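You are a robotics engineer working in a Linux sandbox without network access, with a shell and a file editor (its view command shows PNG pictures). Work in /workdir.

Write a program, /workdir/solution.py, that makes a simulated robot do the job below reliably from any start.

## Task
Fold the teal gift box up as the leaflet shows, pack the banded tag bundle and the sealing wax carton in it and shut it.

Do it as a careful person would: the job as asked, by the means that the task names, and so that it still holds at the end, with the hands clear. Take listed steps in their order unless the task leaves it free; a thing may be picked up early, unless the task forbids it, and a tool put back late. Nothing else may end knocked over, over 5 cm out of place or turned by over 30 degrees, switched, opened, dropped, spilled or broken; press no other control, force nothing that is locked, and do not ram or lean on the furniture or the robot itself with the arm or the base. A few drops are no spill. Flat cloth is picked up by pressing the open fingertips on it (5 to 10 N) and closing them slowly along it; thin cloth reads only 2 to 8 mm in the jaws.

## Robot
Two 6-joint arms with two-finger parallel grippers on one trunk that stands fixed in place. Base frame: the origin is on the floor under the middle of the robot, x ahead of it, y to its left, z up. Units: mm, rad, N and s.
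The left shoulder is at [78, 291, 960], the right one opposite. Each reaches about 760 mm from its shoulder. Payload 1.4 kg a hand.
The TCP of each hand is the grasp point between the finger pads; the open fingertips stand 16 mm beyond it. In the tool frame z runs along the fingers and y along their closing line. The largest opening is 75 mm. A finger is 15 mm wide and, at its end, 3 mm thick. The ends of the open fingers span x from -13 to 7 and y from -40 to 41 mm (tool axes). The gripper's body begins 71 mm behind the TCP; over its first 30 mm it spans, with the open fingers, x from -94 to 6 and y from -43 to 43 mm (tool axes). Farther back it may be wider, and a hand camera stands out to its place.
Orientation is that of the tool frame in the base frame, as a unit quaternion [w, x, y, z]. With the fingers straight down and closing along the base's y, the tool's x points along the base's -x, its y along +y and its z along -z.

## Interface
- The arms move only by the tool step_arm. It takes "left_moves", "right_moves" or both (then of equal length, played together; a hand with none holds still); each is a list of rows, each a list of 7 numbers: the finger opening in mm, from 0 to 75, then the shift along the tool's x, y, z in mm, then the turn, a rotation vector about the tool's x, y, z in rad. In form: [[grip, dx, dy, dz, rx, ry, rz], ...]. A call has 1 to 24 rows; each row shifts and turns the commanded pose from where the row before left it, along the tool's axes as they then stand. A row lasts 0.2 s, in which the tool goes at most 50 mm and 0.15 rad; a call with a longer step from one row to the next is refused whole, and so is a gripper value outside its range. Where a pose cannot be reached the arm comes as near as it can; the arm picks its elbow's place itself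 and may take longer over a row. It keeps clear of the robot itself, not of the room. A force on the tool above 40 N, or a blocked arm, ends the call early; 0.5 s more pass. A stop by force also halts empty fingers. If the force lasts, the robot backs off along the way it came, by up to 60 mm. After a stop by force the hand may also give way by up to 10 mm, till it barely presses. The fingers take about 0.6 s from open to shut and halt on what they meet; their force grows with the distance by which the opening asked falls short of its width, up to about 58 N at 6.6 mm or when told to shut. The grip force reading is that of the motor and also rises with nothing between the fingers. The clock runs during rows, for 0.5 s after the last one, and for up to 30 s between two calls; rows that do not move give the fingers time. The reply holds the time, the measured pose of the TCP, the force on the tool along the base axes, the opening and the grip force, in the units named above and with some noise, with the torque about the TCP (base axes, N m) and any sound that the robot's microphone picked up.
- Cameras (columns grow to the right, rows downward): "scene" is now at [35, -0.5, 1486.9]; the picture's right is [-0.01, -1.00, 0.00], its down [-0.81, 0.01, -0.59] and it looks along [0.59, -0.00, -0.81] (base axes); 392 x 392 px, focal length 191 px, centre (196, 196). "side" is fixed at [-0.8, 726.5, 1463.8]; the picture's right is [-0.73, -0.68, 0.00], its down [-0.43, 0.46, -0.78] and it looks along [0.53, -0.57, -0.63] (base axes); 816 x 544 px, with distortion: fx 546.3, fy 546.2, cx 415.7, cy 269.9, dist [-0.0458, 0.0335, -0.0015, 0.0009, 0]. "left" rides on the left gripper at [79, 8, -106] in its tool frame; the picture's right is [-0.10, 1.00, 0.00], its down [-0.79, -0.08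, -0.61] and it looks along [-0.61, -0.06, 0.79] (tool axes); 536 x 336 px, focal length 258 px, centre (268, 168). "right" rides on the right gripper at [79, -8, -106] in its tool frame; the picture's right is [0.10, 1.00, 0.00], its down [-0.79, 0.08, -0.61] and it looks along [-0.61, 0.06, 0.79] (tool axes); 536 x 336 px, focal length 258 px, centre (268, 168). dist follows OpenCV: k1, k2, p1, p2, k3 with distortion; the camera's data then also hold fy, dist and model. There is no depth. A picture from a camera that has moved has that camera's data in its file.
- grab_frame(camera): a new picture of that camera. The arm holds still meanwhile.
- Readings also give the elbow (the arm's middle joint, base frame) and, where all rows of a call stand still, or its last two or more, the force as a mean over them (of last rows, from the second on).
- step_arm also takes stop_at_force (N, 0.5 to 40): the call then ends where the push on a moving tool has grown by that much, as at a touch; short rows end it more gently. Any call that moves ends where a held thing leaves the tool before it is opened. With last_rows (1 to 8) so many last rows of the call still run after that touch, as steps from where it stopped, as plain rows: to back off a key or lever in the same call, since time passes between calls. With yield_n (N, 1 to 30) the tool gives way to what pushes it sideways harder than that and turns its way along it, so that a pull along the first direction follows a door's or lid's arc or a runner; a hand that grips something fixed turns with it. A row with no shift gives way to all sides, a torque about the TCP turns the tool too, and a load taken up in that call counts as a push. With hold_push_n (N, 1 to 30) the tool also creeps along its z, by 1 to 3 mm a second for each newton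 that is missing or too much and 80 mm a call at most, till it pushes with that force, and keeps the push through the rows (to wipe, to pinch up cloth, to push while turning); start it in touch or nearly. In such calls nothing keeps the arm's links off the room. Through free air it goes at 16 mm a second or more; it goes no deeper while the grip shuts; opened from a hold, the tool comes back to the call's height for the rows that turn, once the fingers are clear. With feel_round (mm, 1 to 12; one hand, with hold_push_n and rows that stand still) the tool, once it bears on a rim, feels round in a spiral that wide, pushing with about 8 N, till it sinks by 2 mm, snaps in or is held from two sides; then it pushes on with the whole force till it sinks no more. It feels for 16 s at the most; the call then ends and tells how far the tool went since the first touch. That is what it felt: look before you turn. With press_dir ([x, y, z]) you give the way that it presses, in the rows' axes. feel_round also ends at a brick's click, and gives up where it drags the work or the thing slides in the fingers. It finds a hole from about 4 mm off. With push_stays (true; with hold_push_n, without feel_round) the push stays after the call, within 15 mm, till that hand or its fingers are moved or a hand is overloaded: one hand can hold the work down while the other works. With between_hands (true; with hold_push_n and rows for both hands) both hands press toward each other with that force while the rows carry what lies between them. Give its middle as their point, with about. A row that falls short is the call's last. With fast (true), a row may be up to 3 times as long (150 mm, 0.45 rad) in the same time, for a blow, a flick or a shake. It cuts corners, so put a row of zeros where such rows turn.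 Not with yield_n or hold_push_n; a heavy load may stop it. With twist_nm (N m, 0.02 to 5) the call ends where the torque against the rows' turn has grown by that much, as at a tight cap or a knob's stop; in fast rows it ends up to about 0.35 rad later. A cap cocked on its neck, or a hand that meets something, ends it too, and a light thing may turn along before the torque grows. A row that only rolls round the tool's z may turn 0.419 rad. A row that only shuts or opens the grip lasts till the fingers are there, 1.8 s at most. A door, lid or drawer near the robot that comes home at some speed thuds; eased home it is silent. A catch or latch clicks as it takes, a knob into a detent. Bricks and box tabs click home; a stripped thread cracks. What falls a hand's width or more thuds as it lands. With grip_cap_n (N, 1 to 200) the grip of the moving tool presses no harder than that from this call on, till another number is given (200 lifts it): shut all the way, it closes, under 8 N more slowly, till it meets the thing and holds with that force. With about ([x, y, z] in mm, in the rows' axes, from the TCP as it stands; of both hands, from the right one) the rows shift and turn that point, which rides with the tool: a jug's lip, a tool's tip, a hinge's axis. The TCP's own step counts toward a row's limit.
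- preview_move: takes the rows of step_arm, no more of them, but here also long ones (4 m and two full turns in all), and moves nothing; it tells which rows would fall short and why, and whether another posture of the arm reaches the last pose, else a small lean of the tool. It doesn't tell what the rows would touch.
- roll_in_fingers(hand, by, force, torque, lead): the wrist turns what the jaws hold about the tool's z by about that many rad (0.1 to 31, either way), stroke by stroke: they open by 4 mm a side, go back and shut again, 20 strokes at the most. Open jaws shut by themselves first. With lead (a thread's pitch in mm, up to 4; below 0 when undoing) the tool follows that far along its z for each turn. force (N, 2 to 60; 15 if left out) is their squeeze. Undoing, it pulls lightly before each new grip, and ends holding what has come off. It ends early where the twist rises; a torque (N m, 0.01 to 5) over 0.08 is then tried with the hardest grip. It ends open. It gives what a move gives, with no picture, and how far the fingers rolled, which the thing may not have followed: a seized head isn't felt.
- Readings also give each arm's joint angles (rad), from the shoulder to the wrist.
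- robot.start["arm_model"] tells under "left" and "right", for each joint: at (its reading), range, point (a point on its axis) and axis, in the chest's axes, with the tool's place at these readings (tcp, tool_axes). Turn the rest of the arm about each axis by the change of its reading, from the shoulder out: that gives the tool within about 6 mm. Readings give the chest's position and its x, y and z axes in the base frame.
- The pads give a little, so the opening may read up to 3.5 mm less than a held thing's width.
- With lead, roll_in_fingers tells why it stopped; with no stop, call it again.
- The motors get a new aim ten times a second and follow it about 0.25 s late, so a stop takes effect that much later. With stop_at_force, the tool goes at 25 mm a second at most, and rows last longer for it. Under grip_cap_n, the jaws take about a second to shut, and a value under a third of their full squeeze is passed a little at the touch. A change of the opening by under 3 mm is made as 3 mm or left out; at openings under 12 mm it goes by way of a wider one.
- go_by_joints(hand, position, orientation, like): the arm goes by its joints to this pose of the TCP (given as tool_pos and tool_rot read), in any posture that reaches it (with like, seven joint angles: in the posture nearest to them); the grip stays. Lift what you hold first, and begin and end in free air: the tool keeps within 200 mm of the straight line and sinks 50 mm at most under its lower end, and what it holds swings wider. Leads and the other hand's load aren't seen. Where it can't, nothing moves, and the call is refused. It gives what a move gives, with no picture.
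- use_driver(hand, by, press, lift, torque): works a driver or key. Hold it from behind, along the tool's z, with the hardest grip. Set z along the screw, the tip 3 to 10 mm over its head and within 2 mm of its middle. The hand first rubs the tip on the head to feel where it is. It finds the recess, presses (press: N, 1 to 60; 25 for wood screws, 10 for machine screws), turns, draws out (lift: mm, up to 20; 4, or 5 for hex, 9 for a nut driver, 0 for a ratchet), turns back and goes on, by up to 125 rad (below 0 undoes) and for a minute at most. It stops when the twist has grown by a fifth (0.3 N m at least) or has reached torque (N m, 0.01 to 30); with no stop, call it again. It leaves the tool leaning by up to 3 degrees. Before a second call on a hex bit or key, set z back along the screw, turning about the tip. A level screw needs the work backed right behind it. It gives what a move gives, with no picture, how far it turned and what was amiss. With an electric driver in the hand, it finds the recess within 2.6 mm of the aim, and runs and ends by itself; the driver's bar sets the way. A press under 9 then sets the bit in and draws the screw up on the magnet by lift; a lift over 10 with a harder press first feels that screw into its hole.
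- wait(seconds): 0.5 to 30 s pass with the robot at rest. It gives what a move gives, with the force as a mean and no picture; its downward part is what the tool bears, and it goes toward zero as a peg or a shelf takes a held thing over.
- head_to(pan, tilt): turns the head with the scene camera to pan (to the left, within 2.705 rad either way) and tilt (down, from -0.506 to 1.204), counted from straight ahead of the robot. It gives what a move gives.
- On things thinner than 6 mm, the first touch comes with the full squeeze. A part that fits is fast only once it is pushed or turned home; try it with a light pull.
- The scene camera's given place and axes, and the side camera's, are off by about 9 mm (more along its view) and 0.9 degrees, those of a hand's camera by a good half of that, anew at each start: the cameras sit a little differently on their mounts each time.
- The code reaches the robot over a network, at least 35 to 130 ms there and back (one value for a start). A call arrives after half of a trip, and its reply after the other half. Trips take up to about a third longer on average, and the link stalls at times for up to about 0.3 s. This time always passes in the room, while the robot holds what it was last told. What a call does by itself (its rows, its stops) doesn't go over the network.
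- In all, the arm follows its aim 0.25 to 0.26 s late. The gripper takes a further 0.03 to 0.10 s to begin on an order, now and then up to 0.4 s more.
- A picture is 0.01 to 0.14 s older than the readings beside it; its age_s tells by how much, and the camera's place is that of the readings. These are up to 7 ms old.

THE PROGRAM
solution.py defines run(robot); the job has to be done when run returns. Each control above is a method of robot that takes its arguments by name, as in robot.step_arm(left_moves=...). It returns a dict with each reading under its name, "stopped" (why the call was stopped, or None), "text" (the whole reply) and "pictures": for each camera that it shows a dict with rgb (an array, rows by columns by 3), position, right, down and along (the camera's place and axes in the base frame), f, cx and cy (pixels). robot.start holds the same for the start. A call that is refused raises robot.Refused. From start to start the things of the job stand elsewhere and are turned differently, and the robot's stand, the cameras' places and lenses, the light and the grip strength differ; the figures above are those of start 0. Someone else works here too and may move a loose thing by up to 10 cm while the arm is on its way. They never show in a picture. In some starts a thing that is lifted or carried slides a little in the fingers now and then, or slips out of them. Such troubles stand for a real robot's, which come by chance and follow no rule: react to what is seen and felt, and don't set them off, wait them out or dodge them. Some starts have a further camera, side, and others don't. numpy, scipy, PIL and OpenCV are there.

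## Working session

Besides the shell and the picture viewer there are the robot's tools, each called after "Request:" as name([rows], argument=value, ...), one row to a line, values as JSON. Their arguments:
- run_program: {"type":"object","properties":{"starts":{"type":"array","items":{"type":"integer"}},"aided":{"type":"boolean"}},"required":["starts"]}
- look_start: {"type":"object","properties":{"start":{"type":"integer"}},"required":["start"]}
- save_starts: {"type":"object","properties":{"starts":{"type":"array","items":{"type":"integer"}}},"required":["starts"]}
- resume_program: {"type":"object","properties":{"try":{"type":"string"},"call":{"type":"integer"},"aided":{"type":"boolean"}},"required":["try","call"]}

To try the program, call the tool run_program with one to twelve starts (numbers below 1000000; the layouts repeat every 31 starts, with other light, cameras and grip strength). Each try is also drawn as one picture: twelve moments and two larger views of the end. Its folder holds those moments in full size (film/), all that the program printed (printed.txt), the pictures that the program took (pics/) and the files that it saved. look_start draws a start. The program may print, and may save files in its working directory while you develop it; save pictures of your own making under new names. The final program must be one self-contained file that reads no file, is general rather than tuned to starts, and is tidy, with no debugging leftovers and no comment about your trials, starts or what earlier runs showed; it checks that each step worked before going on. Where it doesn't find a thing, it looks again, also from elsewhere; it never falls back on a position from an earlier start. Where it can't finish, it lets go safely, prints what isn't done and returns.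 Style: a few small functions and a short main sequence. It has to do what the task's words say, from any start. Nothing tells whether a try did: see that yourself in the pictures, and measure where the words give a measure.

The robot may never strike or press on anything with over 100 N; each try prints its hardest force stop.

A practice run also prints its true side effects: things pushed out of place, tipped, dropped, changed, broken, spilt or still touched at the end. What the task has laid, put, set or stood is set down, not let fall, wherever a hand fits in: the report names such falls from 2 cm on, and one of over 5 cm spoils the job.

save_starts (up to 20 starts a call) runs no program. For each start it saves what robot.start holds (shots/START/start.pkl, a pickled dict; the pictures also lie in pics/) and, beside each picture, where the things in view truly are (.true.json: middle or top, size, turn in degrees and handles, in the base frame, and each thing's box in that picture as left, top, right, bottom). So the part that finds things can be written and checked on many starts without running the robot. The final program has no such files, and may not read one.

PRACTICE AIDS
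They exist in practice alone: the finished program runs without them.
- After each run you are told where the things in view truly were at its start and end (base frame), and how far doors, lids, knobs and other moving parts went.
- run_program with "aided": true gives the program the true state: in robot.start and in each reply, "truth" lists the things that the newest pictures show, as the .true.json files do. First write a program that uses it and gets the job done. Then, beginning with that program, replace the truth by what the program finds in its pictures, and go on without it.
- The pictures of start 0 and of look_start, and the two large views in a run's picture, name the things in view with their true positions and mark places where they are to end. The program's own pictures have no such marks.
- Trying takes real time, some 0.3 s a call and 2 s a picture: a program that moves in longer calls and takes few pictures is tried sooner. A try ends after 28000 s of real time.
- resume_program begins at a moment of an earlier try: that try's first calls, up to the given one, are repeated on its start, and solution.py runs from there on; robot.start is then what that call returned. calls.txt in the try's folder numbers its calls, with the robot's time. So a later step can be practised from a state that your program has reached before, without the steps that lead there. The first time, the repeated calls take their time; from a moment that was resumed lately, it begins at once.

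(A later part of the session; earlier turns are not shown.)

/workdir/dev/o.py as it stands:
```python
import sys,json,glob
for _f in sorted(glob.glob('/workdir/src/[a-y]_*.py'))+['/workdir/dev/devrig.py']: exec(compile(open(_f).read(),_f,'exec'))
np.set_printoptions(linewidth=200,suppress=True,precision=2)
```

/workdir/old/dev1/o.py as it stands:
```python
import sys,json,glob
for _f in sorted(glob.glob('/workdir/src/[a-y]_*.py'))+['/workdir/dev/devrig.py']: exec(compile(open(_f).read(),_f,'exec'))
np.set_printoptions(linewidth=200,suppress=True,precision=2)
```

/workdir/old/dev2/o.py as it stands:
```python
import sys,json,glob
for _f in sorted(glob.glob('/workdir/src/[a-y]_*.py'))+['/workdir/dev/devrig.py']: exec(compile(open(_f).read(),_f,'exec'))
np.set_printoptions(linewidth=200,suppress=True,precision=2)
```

```bash
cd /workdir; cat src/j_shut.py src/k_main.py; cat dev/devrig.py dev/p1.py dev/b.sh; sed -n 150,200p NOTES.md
```

```text
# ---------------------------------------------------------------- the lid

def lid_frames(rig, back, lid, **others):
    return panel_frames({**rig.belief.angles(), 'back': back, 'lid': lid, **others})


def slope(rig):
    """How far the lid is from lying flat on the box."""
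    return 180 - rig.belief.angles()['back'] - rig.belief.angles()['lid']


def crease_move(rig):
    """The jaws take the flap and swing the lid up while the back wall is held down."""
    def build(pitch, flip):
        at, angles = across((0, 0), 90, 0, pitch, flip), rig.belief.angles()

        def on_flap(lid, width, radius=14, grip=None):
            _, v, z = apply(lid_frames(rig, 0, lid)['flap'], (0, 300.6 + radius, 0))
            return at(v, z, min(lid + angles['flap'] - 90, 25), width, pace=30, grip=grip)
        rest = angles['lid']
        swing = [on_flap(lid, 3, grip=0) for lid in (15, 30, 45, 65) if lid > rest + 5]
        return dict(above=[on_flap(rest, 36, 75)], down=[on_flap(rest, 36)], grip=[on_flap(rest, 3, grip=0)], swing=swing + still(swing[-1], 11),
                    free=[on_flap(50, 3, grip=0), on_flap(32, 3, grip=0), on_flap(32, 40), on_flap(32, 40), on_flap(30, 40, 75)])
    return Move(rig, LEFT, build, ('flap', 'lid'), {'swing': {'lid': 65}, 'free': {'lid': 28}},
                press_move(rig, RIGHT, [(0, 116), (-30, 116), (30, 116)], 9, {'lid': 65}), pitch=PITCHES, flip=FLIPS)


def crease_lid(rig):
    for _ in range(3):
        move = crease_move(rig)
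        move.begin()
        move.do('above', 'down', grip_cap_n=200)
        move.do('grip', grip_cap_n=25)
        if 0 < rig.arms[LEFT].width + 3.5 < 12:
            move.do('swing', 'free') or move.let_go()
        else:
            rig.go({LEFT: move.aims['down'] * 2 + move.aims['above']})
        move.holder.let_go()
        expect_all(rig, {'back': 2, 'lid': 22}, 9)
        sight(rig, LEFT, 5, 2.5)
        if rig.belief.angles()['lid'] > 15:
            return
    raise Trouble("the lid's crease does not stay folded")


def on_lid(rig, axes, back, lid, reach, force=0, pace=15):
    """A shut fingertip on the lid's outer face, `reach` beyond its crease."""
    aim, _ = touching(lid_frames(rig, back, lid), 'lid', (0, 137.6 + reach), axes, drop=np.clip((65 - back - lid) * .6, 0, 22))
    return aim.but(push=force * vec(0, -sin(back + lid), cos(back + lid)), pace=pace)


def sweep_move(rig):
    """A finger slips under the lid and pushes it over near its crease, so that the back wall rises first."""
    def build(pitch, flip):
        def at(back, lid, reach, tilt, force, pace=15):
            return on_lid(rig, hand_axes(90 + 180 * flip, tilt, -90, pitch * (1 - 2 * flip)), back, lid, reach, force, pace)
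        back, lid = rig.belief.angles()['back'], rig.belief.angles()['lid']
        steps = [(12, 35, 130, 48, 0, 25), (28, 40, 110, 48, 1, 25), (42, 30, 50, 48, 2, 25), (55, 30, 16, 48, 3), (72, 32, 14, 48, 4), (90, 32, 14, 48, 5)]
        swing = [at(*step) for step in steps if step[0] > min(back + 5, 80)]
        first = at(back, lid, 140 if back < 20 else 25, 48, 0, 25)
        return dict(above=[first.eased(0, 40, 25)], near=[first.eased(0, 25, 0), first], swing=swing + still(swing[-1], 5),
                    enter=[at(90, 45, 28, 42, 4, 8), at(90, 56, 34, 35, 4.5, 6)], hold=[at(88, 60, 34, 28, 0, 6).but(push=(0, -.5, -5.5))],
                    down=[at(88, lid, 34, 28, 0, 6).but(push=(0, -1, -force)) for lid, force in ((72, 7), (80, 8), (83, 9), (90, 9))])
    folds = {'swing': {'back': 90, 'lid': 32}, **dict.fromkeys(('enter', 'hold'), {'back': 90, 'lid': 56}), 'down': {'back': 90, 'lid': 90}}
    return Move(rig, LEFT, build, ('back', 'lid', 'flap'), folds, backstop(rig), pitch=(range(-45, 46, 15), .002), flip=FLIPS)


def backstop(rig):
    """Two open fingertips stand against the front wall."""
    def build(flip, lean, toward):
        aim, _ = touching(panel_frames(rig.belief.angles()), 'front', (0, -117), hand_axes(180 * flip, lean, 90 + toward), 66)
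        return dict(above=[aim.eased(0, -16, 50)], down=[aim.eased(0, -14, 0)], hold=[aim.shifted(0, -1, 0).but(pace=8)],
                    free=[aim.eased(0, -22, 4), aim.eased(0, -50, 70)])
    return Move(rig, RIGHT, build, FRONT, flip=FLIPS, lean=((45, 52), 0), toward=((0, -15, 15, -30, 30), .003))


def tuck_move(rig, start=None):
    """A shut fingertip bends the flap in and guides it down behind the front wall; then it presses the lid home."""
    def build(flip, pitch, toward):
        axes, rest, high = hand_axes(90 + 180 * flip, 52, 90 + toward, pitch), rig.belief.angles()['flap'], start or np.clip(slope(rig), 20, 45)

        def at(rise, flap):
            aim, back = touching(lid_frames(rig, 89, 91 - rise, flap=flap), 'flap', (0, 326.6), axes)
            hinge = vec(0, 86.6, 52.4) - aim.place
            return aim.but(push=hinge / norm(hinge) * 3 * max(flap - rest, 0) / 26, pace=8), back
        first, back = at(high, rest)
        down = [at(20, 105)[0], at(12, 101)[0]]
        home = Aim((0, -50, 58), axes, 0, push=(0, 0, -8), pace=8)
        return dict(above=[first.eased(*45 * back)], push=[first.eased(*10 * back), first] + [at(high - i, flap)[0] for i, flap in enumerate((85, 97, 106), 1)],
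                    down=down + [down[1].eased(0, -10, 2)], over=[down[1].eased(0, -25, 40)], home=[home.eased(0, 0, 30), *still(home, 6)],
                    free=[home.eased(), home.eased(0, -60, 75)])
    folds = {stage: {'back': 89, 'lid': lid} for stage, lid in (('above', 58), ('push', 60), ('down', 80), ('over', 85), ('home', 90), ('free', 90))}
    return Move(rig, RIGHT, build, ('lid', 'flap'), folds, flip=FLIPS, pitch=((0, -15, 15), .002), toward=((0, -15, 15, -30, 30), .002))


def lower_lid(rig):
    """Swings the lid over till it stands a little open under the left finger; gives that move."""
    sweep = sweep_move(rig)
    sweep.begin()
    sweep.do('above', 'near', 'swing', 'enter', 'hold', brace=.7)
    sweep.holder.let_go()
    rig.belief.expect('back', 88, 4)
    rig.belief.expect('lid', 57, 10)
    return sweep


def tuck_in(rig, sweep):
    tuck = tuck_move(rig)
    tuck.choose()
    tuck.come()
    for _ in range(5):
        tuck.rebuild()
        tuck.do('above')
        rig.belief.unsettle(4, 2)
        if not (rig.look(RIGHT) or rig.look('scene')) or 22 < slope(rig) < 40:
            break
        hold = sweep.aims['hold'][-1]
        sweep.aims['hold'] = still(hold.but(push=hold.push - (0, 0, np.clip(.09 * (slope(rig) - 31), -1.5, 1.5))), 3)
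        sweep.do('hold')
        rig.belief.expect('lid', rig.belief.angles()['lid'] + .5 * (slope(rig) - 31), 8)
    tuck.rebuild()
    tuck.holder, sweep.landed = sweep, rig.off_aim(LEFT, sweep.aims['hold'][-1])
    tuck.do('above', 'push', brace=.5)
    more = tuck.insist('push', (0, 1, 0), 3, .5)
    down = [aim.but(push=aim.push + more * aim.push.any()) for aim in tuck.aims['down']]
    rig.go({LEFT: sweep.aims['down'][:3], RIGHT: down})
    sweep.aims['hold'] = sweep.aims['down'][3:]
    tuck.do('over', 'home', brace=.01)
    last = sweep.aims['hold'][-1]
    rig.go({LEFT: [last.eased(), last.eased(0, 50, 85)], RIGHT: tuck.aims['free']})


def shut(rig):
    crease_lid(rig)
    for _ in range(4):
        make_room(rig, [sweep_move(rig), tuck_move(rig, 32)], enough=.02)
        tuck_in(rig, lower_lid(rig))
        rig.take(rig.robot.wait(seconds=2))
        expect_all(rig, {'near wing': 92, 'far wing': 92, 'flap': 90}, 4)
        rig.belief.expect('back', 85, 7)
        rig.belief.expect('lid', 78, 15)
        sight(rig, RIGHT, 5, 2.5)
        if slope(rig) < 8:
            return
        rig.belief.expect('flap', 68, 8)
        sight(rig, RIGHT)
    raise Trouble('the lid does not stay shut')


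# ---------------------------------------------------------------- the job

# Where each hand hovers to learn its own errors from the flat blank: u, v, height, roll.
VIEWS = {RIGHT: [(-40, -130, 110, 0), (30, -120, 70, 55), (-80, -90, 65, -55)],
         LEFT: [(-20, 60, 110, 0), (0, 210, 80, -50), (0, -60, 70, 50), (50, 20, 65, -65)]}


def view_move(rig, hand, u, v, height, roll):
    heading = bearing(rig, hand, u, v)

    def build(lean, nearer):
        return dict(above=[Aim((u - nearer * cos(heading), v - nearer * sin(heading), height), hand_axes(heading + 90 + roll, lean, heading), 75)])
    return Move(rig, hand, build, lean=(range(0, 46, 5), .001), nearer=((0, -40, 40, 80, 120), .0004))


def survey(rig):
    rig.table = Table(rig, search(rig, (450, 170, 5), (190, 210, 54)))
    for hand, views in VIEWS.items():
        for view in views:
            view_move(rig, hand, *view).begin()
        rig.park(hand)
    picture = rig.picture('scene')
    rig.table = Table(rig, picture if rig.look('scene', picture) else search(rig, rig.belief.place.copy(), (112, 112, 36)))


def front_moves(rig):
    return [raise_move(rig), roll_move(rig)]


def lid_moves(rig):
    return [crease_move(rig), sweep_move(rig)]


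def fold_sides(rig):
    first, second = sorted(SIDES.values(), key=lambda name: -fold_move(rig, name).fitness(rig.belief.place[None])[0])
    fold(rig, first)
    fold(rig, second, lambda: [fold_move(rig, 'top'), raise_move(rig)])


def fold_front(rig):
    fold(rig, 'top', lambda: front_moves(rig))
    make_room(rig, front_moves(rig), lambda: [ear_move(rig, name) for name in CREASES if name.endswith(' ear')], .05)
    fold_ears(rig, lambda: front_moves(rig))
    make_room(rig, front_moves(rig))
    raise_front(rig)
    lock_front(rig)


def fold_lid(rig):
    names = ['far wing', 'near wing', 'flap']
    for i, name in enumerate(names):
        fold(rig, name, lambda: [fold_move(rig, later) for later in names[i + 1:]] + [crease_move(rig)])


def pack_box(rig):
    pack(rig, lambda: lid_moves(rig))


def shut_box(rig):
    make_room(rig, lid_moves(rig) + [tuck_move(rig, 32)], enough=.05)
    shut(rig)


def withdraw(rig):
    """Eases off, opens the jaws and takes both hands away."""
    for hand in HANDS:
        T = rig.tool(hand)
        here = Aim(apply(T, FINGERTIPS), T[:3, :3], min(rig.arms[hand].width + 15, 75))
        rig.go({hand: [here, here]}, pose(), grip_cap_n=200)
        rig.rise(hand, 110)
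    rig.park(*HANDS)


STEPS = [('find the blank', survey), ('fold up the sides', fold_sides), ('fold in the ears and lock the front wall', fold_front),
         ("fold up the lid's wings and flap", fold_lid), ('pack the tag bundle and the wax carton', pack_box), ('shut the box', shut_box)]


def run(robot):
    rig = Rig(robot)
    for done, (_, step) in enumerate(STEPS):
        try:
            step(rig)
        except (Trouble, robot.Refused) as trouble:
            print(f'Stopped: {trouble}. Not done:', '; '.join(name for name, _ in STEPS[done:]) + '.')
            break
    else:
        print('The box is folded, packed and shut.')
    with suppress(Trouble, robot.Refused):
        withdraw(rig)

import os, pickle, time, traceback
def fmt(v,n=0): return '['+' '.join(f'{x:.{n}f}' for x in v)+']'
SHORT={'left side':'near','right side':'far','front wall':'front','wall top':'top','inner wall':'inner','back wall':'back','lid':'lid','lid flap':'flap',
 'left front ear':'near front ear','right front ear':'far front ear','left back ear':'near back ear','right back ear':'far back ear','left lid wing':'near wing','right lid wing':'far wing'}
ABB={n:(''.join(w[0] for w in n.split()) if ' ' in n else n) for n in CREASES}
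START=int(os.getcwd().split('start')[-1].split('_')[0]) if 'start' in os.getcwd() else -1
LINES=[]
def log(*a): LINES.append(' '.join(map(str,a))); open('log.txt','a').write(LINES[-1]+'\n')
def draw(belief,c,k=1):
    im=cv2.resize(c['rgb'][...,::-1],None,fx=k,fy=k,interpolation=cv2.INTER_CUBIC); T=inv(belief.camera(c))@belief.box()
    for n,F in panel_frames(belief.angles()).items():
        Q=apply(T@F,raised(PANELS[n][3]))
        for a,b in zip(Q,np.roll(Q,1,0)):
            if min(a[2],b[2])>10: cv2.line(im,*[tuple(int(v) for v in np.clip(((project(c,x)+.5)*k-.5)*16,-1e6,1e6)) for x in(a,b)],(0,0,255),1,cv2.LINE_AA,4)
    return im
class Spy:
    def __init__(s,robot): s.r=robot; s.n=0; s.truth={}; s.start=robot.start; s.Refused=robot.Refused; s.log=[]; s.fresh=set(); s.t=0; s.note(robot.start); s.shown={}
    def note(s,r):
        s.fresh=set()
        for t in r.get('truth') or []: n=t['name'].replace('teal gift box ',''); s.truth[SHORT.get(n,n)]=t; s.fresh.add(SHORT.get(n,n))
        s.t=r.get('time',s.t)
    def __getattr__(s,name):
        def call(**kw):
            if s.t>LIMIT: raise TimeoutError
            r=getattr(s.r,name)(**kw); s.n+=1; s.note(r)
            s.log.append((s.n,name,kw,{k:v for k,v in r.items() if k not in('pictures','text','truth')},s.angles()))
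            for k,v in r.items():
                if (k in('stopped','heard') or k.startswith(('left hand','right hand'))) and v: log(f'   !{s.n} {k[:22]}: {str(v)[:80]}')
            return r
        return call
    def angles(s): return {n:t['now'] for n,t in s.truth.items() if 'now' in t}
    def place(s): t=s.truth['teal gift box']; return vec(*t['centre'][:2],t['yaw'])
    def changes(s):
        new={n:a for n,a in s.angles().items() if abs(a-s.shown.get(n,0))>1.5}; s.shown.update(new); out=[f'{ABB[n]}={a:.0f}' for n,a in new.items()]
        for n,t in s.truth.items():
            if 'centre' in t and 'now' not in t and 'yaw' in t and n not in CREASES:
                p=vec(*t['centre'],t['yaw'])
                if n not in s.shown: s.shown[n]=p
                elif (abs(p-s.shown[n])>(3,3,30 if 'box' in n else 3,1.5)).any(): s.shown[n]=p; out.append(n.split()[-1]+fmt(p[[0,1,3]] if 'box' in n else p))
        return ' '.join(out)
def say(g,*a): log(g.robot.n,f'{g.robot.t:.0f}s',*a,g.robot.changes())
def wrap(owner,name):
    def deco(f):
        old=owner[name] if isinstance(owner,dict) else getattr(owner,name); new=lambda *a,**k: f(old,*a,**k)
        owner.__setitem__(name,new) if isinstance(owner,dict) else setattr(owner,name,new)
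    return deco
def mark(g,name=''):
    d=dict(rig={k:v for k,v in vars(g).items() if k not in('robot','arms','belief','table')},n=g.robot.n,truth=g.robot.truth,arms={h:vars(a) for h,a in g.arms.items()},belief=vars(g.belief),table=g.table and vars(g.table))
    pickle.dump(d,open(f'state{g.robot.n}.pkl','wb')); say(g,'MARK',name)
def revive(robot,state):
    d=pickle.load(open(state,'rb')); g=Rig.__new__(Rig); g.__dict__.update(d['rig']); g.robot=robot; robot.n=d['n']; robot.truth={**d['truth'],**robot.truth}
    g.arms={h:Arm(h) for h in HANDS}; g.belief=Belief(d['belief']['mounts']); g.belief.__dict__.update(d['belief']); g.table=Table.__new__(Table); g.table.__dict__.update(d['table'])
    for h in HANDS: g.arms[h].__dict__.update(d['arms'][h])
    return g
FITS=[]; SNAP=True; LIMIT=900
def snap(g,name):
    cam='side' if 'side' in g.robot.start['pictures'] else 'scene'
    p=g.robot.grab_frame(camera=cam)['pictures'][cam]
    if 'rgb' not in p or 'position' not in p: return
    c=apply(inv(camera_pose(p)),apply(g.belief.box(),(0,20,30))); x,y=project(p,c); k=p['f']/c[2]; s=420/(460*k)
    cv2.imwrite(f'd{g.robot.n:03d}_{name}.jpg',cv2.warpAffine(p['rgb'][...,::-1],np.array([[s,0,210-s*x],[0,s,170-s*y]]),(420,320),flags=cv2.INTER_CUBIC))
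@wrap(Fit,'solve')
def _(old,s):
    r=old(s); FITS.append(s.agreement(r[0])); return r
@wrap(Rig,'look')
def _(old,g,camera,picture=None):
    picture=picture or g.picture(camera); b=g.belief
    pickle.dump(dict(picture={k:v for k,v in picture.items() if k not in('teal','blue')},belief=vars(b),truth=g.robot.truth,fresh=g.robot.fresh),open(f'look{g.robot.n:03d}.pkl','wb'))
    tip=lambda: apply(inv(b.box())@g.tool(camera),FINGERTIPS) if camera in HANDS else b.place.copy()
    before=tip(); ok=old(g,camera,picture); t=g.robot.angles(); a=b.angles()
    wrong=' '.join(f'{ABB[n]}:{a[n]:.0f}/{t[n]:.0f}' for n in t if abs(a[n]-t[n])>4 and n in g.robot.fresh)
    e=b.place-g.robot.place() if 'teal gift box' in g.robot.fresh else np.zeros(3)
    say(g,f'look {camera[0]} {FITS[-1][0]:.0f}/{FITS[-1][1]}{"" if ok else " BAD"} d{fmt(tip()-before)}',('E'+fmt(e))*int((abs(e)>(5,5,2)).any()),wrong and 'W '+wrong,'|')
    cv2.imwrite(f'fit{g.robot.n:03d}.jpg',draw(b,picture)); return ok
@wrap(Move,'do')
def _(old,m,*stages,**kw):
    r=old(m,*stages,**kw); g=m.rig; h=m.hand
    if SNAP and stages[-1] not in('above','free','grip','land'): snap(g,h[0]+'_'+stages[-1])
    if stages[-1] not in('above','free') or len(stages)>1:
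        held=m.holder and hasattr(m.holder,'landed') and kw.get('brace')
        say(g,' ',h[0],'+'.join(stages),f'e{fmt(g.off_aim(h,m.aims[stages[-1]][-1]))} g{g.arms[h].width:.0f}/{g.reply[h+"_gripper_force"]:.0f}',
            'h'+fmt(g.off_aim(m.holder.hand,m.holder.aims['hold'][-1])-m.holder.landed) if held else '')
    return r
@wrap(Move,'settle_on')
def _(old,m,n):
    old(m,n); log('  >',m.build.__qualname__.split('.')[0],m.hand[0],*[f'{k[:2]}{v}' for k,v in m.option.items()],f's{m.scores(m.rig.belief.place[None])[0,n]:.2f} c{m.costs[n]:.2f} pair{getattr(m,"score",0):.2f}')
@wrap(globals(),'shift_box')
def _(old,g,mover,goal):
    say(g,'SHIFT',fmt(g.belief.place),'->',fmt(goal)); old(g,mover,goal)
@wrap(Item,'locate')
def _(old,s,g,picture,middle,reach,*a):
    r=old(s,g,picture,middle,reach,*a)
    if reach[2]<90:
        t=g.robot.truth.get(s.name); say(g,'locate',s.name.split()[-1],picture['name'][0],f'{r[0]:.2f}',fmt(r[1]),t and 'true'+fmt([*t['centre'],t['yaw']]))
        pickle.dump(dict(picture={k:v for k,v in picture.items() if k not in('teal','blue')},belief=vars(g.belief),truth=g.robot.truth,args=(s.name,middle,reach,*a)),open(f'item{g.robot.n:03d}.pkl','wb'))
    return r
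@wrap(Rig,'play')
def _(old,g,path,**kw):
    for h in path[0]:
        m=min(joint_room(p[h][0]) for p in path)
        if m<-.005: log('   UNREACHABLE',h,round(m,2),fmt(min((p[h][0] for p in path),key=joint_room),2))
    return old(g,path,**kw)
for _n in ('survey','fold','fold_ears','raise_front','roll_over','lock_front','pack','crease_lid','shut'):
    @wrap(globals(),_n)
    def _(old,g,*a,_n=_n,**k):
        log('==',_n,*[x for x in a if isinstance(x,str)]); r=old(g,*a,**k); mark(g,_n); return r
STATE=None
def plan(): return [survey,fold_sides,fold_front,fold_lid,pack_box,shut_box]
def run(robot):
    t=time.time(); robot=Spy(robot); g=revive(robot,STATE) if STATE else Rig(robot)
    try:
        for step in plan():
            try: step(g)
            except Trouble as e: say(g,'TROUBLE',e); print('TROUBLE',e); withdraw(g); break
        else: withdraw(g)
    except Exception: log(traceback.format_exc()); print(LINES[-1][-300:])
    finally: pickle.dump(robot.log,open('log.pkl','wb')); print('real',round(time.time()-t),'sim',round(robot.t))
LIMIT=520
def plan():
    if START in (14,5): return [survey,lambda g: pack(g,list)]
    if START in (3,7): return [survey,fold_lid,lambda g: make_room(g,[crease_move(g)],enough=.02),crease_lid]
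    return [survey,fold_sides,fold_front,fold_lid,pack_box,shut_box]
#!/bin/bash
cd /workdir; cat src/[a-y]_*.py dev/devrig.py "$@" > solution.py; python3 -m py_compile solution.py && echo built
```

```bash
cd /workdir; cat dev/fs.py dev/an_land.py; cut -c1-150 runs/049_start12/log.txt | head -175
```

```text
"""compact fold statistics"""
import sys,re
for d in sys.argv[1:]:
    print('#',d); line=''
    on=False
    for l in open(d+'/log.txt'):
        l=l.rstrip()
        if l.startswith('=='):
            on=l.startswith('== fold ')
            if line: print(line); line=''
            if on: print(l)
            continue
        if not on: continue
        if '> fold_move' in l:
            if line: print(line)
            line=' '+' '.join(l.split()[3:8])
        elif 'SHIFT' in l or '!' in l or 'BAD' in l or 'UNREACH' in l or 'TROUBLE' in l: line+=' {'+' '.join(l.split()[1:])[:60]+'}'
        elif 'land e' in l: line+=' L'+l[l.index(' e[')+2:].strip()
        elif 'grip e' in l: line+=' G'+l[l.index(' e[')+2:].strip()
        elif 'free e' in l: line+=(' O ' if 'more' in l else ' F ')+' '.join(l[l.index(' g')+1:].split()[1:])
    if line: print(line)
exec(open('/workdir/dev/o.py').read())
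import re
for d in sys.argv[1:]:
    L=pickle.load(open(d+'/log.pkl','rb')); calls={c[0]:c for c in L}; looks=sorted(int(f[-7:-4]) for f in glob.glob(d+'/look*.pkl'))
    name=None
    for l in open(d+'/log.txt'):
        if l.startswith('== fold '): name=l[8:].strip()
        elif l.startswith('=='): name=None
        if not name: continue
        if '> fold_move' in l: opt=' '.join(l.split()[3:7])
        m=re.match(r'(\d+) \d+s +l (above\+land|grip) e',l)
        if m and m[2]!='grip':
            n=int(m[1]); k=max(x for x in looks if x<n); D=pickle.load(open(f'{d}/look{k:03d}.pkl','rb')); b=Belief(D['belief']['mounts']); b.__dict__.update(D['belief'])
            a0=calls[n-1][4]; ang=a0.get(name,0)+(a0.get('inner',0) if name=='top' else 0)
            if ang>8: continue
            out=[]
            for c in (n,n+1):
                arm=Arm(LEFT); arm.read(calls[c][3]); T=inv(b.box()@flat_pose(*FOLDS[name][0],FOLDS[name][1],0))@b.tool(LEFT,arm.q)
                y=T[:3,1]*np.sign(T[0,1]); F=vec(*calls[c][3]['left_wrist_force']); M=(b.box()@flat_pose(0,0,FOLDS[name][1],0))[:3,:3].T@vec(*calls[c][3]['left_wrist_torque'])
                out.append(f'tilt{np.degrees(np.arcsin(y[2])):5.1f} yaw{np.degrees(np.arctan2(y[1],y[0])):5.1f} w{arm.width:.0f} F{fmt(F)} My{M[1]:.2f}')
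            nxt=min(x for x in looks if x>n); a1=calls[nxt][4]
            print(d[-2:],name[:6],opt,'|',*out,'->',round(a1.get(name,0)+(a1.get('inner',0) if name=='top' else 0)))
== survey
3 4s look s 338/350 d[3 -3 -2] E[12 2 1]  | 
  > view_move r le5 ne40 s0.11 c0.02 pair0.11
6 9s look r 239/258 d[11 10 -0] E[11 -0 1]  | 
  > view_move r le10 ne40 s0.09 c0.03 pair0.09
9 12s look r 134/146 d[2 -1 -1] E[9 -0 1]  | 
  > view_move r le5 ne0 s0.11 c0.01 pair0.11
13 16s look r 132/167 d[1 -4 -0] E[8 2 2]  | 
  > view_move l le0 ne0 s0.14 c0.00 pair0.14
18 24s look l 148/177 d[7 0 -1] E[6 3 2]  | 
  > view_move l le0 ne0 s0.14 c0.00 pair0.14
21 26s look l 201/213 d[-2 -3 -1] E[3 6 2]  | 
  > view_move l le0 ne0 s0.13 c0.00 pair0.13
24 30s look l 100/108 d[4 3 -1] E[1 6 2]  | 
  > view_move l le0 ne0 s0.13 c0.00 pair0.13
28 35s look l 109/115 d[3 1 1] E[-1 6 2]  | 
31 38s look s 339/350 d[2 0 -0] E[1 6 2]  | 
31 38s MARK survey 
== fold far
  > fold_move l al0 pi0 fl1 le0 s0.12 c0.00 pair0.12
34 43s look l 143/151 d[-1 -2 1] E[2 7 2]  | 
35 46s   l above+land e[5 3 -4] g66/0  
36 52s   l grip e[9 3 -5] g51/8  
38 58s   l fold+free e[-1 -1 -1] g75/0  far=5 box[410 179 8]
39 58s look l 125/130 d[16 -2 0] E[3 7 1]  | 
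  > fold_move l al0 pi0 fl1 le0 s0.13 c0.00 pair0.13
40 62s   l above+land e[5 4 -4] g66/0  
41 68s   l grip e[8 4 -5] g52/12  box[414 179 8]
43 74s   l fold+free e[-0 -0 -1] g74/0  far=18 box[399 181 7]
44 74s look l 115/118 d[11 -2 0] E[3 7 1]  | 
  > fold_move l al0 pi0 fl1 le0 s0.14 c0.00 pair0.14
45 78s   l above+land e[-2 4 -6] g69/2  
46 83s   l grip e[-2 4 -5] g68/15  
48 90s   l fold+free e[-2 1 -2] g74/0  far=35 box[392 180 7]
49 90s look l 103/107 d[7 -1 0] E[2 7 2]  | 
  > fold_move l al0 pi0 fl1 le0 s0.14 c0.00 pair0.14
50 93s   l above+land e[-2 4 -5] g68/0  
51 96s   l grip e[-16 4 -3] g22/6  far=81
53 102s   l fold+free e[-1 1 -0] g75/0  far=61
54 102s look l 101/105 d[1 0 0] E[3 7 1]  | 
  > fold_move l al0 pi0 fl0 le0 s0.13 c0.00 pair0.13
58 109s look l 110/123 d[3 3 -0] E[1 6 1]  | 
59 111s   l above+land e[-2 -2 -4] g75/0  
61 120s   l fold+more+free e[-3 1 -4] g74/0  far=77 box[387 180 7]
62 120s look l 104/120 d[3 0 -0] E[2 6 1]  | 
  > fold_move l al0 pi0 fl0 le0 s0.14 c0.00 pair0.14
63 123s   l above+land e[-2 -2 -4] g74/0  
65 131s   l fold+more+free e[-0 0 -1] g75/0  far=81
66 131s look l 105/119 d[0 0 -0] E[2 6 1]  | 
66 131s MARK fold 
== fold near
  > fold_move l al0 pi-20 fl1 le8 s0.08 c0.06 pair0.08
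70 135s look l 68/72 d[2 -2 -0] E[1 7 1]  | 
71 138s   l above+land e[-3 -5 -4] g67/1  
72 144s   l grip e[-3 -5 -4] g66/9  
73 148s   l fold+free e[-1 -0 -1] g75/0  near=18
74 148s look l 56/61 d[2 0 -0] E[0 6 0]  | 
  > fold_move l al0 pi-10 fl1 le8 s0.09 c0.04 pair0.09
75 152s   l above+land e[-4 -5 -4] g69/1  
76 158s   l grip e[-7 -5 -4] g53/14  near=20
77 162s   l fold+free e[0 -0 -0] g75/0  near=26
78 162s look l 80/81 d[-1 -1 -0] E[-1 7 1]  | 
  > fold_move l al0 pi-10 fl1 le8 s0.10 c0.04 pair0.10
79 166s   l above+land e[-3 -3 -4] g69/0  
80 172s   l grip e[-10 -3 -4] g43/16  near=31
81 177s   l fold+free e[0 0 -1] g75/0  near=33
82 177s look l 80/81 d[-2 -1 0] E[-1 6 1]  | 
  > fold_move l al0 pi-10 fl1 le8 s0.10 c0.04 pair0.10
83 180s   l above+land e[-5 -4 -4] g69/0  
84 183s   l grip e[8 -6 -2] g24/5  near=73
85 188s   l fold+free e[0 0 -2] g75/0  near=55
86 188s look l 79/81 d[2 0 -0] E[0 6 1]  | 
  > fold_move l al0 pi0 fl1 le0 s0.14 c0.00 pair0.14
87 191s   l above+land e[-7 -0 -3] g75/0  
89 199s   l fold+more+free e[1 -2 1] g75/0  near=71
90 199s look l 104/111 d[1 -0 -0] E[-1 6 1]  | 
  > fold_move l al0 pi0 fl1 le0 s0.14 c0.00 pair0.14
91 202s   l above+land e[-7 1 -4] g75/0  
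93 210s   l fold+more+free e[-0 -0 2] g75/0  near=78
94 210s look l 105/114 d[-1 0 -0] E[1 6 1]  | 
  > fold_move l al0 pi0 fl1 le0 s0.14 c0.00 pair0.14
95 213s   l above+land e[-6 1 -4] g74/0  
97 221s   l fold+more+free e[0 2 2] g74/0  near=80
98 221s look l 108/115 d[1 0 -0] E[-0 7 1]  | 
98 221s MARK fold 
== fold top
  > fold_move l al0 pi0 fl1 le0 s0.13 c0.00 pair0.13
102 226s look l 70/73 d[-2 1 -0] E[1 6 1]  | 
103 229s   l above+land e[2 -5 -3] g67/0  
104 235s   l grip e[2 -10 -4] g56/13  
106 241s   l fold+free e[-0 -0 -0] g75/0  inner=14 box[386 194 5]
107 241s look l 64/67 d[3 -11 0]  W top:7/0 inner:8/14 | 
  > fold_move l al0 pi0 fl1 le0 s0.14 c0.00 pair0.14
108 244s   l above+land e[-0 -1 -4] g69/0  
109 250s   l grip e[-0 -1 -4] g67/17  
111 256s   l fold+free e[0 1 -0] g75/0  inner=29 box[385 200 5]
112 256s look l 66/69 d[1 -6 -0]  W top:16/1 inner:14/29 | 
  > fold_move l al0 pi0 fl1 le0 s0.14 c0.00 pair0.14
113 260s   l above+land e[1 -1 -4] g69/0  
114 262s   l grip e[3 -4 -4] g42/10  inner=41
116 268s   l fold+free e[0 -0 0] g75/0  inner=35 box[383 210 5]
117 268s look l 67/71 d[1 -11 -0]  W top:16/1 inner:21/35 | 
  > fold_move l al0 pi0 fl1 le0 s0.14 c0.00 pair0.14
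118 271s   l above+land e[-1 2 -4] g75/0  
120 279s   l fold+more+free e[0 1 -2] g75/0  inner=48 box[384 224 6]
121 279s look l 65/69 d[-2 -13 -0]  W top:27/1 inner:22/48 | 
  > fold_move l al0 pi0 fl1 le0 s0.14 c0.00 pair0.14
122 281s   l above+land e[1 -0 -4] g75/0  
124 289s   l fold+more+free e[-0 -1 -2] g75/0  inner=55 box[385 228 6]
125 289s look l 66/70 d[-1 -4 -0]  W top:33/1 inner:23/55 | 
125 289s MARK fold 
  > pinch_move l si-1 al0 pi0 fl0 s0.13 c0.00 pair0.00
125 289s SHIFT [383 233 6] -> [353 233 -12] 
129 306s look l 55/64 d[-2 -2 1] E[-1 7 1] W top:33/1 inner:23/55 | 
131 308s   l above+down e[2 0 -1] g40/0  
132 311s   l grip e[2 0 -2] g2/34  near=85
134 312s   l hold e[2 0 -2] g2/34  
137 316s look l 62/66 d[2 1 0] E[-0 6 1] W top:33/1 inner:23/55 | near=80 box[353 227 -12]
== fold_ears
  > ear_move r fl1 le0 pi-30 s0.06 c0.04 pair0.07
  > press_move l sp1 ro80 le5 to0 s0.13 c0.00 pair0.00
140 321s look r 173/242 d[-2 1 -0] E[1 6 1] W top:32/1 inner:23/55 | 
142 324s   l above+down+hold e[-8 3 -4] g0/40  
143 324s look r 143/206 d[-0 0 0] E[1 5 1] W top:33/1 inner:23/55 | 
146 332s   r above+down+push+squeeze e[-1 -1 3] g42/0  far=79 ffe=114
149 336s look r 167/186 d[-0 -2 -1] E[1 6 1] W top:32/1 inner:23/55 | ffe=63
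  > ear_move l fl1 le0 pi0 s0.13 c0.00 pair0.10
  > press_move r sp1 ro40 le20 to0 s0.10 c0.01 pair0.00
154 344s look l 70/83 d[1 -1 0] E[1 7 1]  | 
157 350s   r above+down+hold e[-3 -6 -0] g0/38  
158 350s look l 72/83 d[-0 -0 0] E[1 7 1] W top:32/1 inner:23/55 | 
161 358s   l above+down+push+squeeze e[-1 2 -1] g23/1  fbe=158
164 362s look l 137/142 d[-0 0 -0] E[1 7 1] W top:32/1 inner:23/55 | fbe=87
  > pinch_move l si1 al0 pi0 fl0 s0.13 c0.00 pair0.00
166 372s SHIFT [354 234 -11] -> [414 194 25] 
169 376s look l 99/109 d[1 0 0] E[1 7 1] W top:32/1 inner:23/55 | 
171 378s   l above+down e[-1 -0 -2] g40/0  
172 380s   l grip e[-4 -0 -4] g2/56  far=84
174 381s   l hold e[-5 -0 -4] g2/35  
177 386s look l 78/92 d[-0 -1 -0] E[-0 8 2] W top:32/1 inner:23/54 | far=82 box[413 187 23]
  > ear_move r fl0 le0 pi15 s0.09 c0.02 pair0.10
  > press_move l sp1 ro-80 le5 to-35 s0.13 c0.00 pair0.00
180 391s look r 78/82 d[-1 -2 3] E[1 9 2] W top:32/1 inner:24/54 | 
184 396s   l above+down+hold e[-5 3 -4] g0/41  
185 396s look r 78/82 d[-0 0 0] E[1 9 2] W top:32/1 inner:24/54 | 
187 401s   r above+down+push+squeeze e[-1 -6 0] g44/0  nfe=111
190 405s look r 96/104 d[0 1 -0] E[1 8 2] W top:31/1 inner:24/54 | nfe=60
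  > pinch_move l si-1 al0 pi0 fl1 s0.14 c0.00 pair0.00
191 415s SHIFT [414 196 25] -> [414 196 -11] 
195 418s look l 83/90 d[-0 -0 -0] E[2 8 1] W top:31/1 inner:24/54 | 
197 420s   l above+down e[-1 -0 -1] g40/0  
198 423s   l grip e[0 0 -2] g2/35  near=84
200 423s   l hold e[0 0 -2] g2/34  
203 429s look l 90/95 d[4 -1 0] E[2 9 1] W top:31/1 inner:24/54 | near=80 box[407 193 -12]
  > ear_move l fl1 le0 pi0 s0.13 c0.00 pair0.09
  > press_move r sp1 ro0 le35 to35 s0.08 c0.02 pair0.00
207 434s look l 111/117 d[1 1 0] E[2 9 2] W top:31/1 | 
210 440s   r above+down+hold e[-7 -6 -0] g0/43  
211 440s look l 112/118 d[-0 0 0] E[2 9 2] W top:31/1 inner:24/54 | 
214 448s   l above+down+push+squeeze e[2 1 -0] g21/0  near=84 nbe=158
217 452s look l 146/150 d[-0 -1 -0] E[1 8 2] W top:31/1 inner:24/54 | near=79 nbe=87
217 452s MARK fold_ears 
== raise_front
  > front_move r al0 pi0 fl0 s0.11 c0.00 pair0.12
  > press_move l sp1 ro80 le20 to0 s0.12 c0.01 pair0.00
221 461s look r 147/184 d[1 1 -2] E[0 8 2] W top:30/1 inner:25/54 | 
224 465s   l above+down+hold e[-12 -0 -5] g0/38  
225 465s look r 125/160 d[1 0 -1] E[0 8 2] W top:30/1 inner:26/54 | 
226 467s   r above+land e[-1 -5 -2] g75/0  
228 470s   r swing e[-7 -22 -33] g75/0 h[-0 -0 0] near=71 nfe=64 front=37 far=73 ffe=66 box[408 198 -12]
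230 472s   r more e[-7 -12 -27] g75/0 h[-0 -1 -0] near=69 front=41 far=72
232 473s   r more e[-7 -10 -26] g75/0 h[-0 -1 0] nfe=67 front=45 ffe=68
234 474s   r more e[-7 -9 -25] g75/0 h[-0 -1 0] near=68 nfe=69 front=49 far=70 ffe=71
235 477s   r keep+free e[0 1 1] g75/0 h[0 2 0] nfe=60 front=25 ffe=63
237 479s look r 118/153 d[-3 -2 -0]  W near:79/68 top:29/1 inner:27/54 far:81/70 | 
```

```bash
cd /workdir; cat dev/o.py; python3 dev/an_land.py runs/049_start{12,0,2,23,3,7} | cut -c1-170
```

```text
import sys,json,glob
for _f in sorted(glob.glob('/workdir/src/[a-y]_*.py'))+['/workdir/dev/devrig.py']: exec(compile(open(_f).read(),_f,'exec'))
np.set_printoptions(linewidth=200,suppress=True,precision=2)
12 far al0 pi0 fl1 le0 | tilt -3.9 yaw -0.2 w66 F[-8 0 22] My-0.69 tilt -3.3 yaw -0.3 w51 F[-2 0 22] My0.41 -> 5
12 far al0 pi0 fl1 le0 | tilt -3.5 yaw -0.7 w66 F[-6 -1 22] My-0.64 tilt -3.1 yaw -0.7 w52 F[-3 0 23] My0.47 -> 18
12 near al0 pi-20 fl1 le8 | tilt -4.4 yaw  0.7 w67 F[-0 -0 23] My0.85 tilt -4.4 yaw  0.6 w66 F[-0 0 23] My0.95 -> 18
12 top al0 pi0 fl1 le0 | tilt -3.2 yaw  0.5 w67 F[-2 4 24] My-0.65 tilt -2.7 yaw  0.6 w56 F[2 0 23] My0.47 -> 14
t0 near al0 pi0 fl1 le15 | tilt -1.3 yaw -0.3 w66 F[1 -1 24] My-0.23 tilt -1.4 yaw -0.2 w56 F[0 0 24] My0.62 -> 9
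t0 far al0 pi-10 fl1 le0 | tilt -4.0 yaw -0.7 w66 F[-8 1 20] My-0.60 tilt -2.9 yaw  0.3 w52 F[2 -1 20] My0.51 -> 10
t0 top al0 pi0 fl1 le0 | tilt -2.1 yaw  0.3 w66 F[-4 4 25] My0.01 tilt -2.2 yaw  0.3 w63 F[-3 4 24] My0.04 -> 15
t2 far al0 pi0 fl0 le0 | tilt -3.7 yaw  0.7 w66 F[-9 1 24] My-0.67 tilt -3.1 yaw  0.5 w57 F[1 -2 24] My0.33 -> 18
t2 near al35 pi-10 fl1 le8 | tilt -3.5 yaw  0.6 w67 F[1 -2 25] My0.69 tilt -3.5 yaw  0.6 w66 F[0 1 23] My0.78 -> 18
t2 top al-15 pi0 fl0 le0 | tilt -3.6 yaw  0.6 w66 F[-2 2 22] My-0.69 tilt -3.1 yaw  0.7 w55 F[0 -1 23] My0.49 -> 9
23 near al-35 pi10 fl1 le15 | tilt -3.5 yaw  0.3 w67 F[1 -2 20] My0.75 tilt -3.7 yaw  0.1 w63 F[-1 -0 20] My0.71 -> 15
23 far al0 pi-20 fl1 le0 | tilt -2.7 yaw -2.1 w66 F[-7 -2 16] My-0.54 tilt -2.8 yaw -1.0 w55 F[-4 -1 17] My0.27 -> 16
23 top al0 pi0 fl1 le0 | tilt -2.7 yaw  0.1 w66 F[-7 5 26] My-0.58 tilt -2.7 yaw  0.1 w58 F[0 2 26] My0.31 -> 17
t3 far wi al0 pi0 fl0 le0 | tilt -3.9 yaw  0.3 w66 F[-7 -4 24] My-0.79 tilt -2.9 yaw  0.2 w51 F[0 0 24] My0.57 -> 6
t3 far wi al-15 pi0 fl0 le0 | tilt -2.2 yaw  1.1 w69 F[-3 -2 23] My0.48 tilt -2.3 yaw  1.1 w68 F[-3 -1 23] My0.59 -> 29
t3 near w al0 pi-20 fl1 le0 | tilt -2.1 yaw -1.1 w66 F[5 1 25] My-0.42 tilt -2.1 yaw -0.1 w58 F[1 2 25] My0.25 -> 0
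t3 near w al15 pi-20 fl1 le0 | tilt -3.2 yaw -1.6 w66 F[6 -0 26] My-0.71 tilt -2.7 yaw  0.2 w49 F[0 -1 27] My0.18 -> 2
t3 near w al0 pi-20 fl1 le0 | tilt -2.2 yaw  0.6 w67 F[1 2 25] My-0.02 tilt -2.1 yaw  0.5 w64 F[2 0 24] My0.42 -> 2
t3 near w al0 pi-20 fl1 le0 | tilt -4.1 yaw  1.1 w67 F[0 0 22] My0.80 tilt -4.4 yaw  0.9 w64 F[0 0 21] My0.72 -> 2
t3 near w al15 pi-20 fl1 le0 | tilt -5.0 yaw  0.2 w67 F[3 1 24] My-0.11 tilt -5.1 yaw  0.4 w64 F[1 1 24] My0.47 -> 5
t3 near w al0 pi-20 fl1 le0 | tilt -1.4 yaw  0.9 w69 F[-0 -2 25] My0.82 tilt -1.4 yaw  1.2 w62 F[0 -1 24] My0.89 -> 4
t3 near w al0 pi-20 fl1 le0 | tilt -1.6 yaw  0.5 w69 F[-2 1 23] My0.78 tilt -1.6 yaw  0.9 w63 F[0 -1 24] My0.93 -> 5
t3 near w al0 pi-20 fl1 le0 | tilt -1.4 yaw  0.8 w69 F[0 -1 25] My0.80 tilt -1.6 yaw  1.0 w64 F[1 -1 25] My0.86 -> 6
t3 near w al0 pi-20 fl1 le0 | tilt -1.4 yaw  1.0 w69 F[1 -2 24] My0.80 tilt -1.6 yaw  1.1 w67 F[-2 0 26] My0.96 -> 6
t3 near w al15 pi-20 fl1 le0 | tilt -1.0 yaw  0.9 w69 F[-1 -1 24] My0.74 tilt -1.3 yaw  1.1 w65 F[0 -1 25] My0.87 -> 6
t3 near w al15 pi-20 fl1 le0 | tilt -1.4 yaw  0.8 w69 F[1 -1 26] My0.81 tilt -1.6 yaw  1.1 w67 F[0 -2 27] My1.05 -> 7
t3 near w al15 pi-20 fl1 le0 | tilt -1.5 yaw  1.1 w69 F[-1 -1 25] My0.85 tilt -1.4 yaw  1.2 w66 F[-1 -3 25] My0.96 -> 31
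t7 far wi al-15 pi0 fl0 le0 | tilt -4.2 yaw  0.5 w66 F[-2 -1 23] My-0.49 tilt -3.3 yaw  0.4 w53 F[-3 -1 24] My0.22 -> 11
t7 near w al15 pi-30 fl1 le0 | tilt -4.8 yaw  0.7 w67 F[0 2 25] My0.52 tilt -4.9 yaw  0.8 w66 F[1 -1 25] My0.65 -> 30
t7 flap al0 pi10 fl0 le0 | tilt -1.8 yaw  0.5 w66 F[2 -4 25] My-0.50 tilt -1.7 yaw -0.2 w55 F[2 0 26] My0.29 -> 7
t7 flap al0 pi10 fl0 le0 | tilt -1.8 yaw  0.2 w66 F[2 -3 26] My-0.44 tilt -1.7 yaw -0.1 w58 F[2 -0 26] My0.19 -> 24
```

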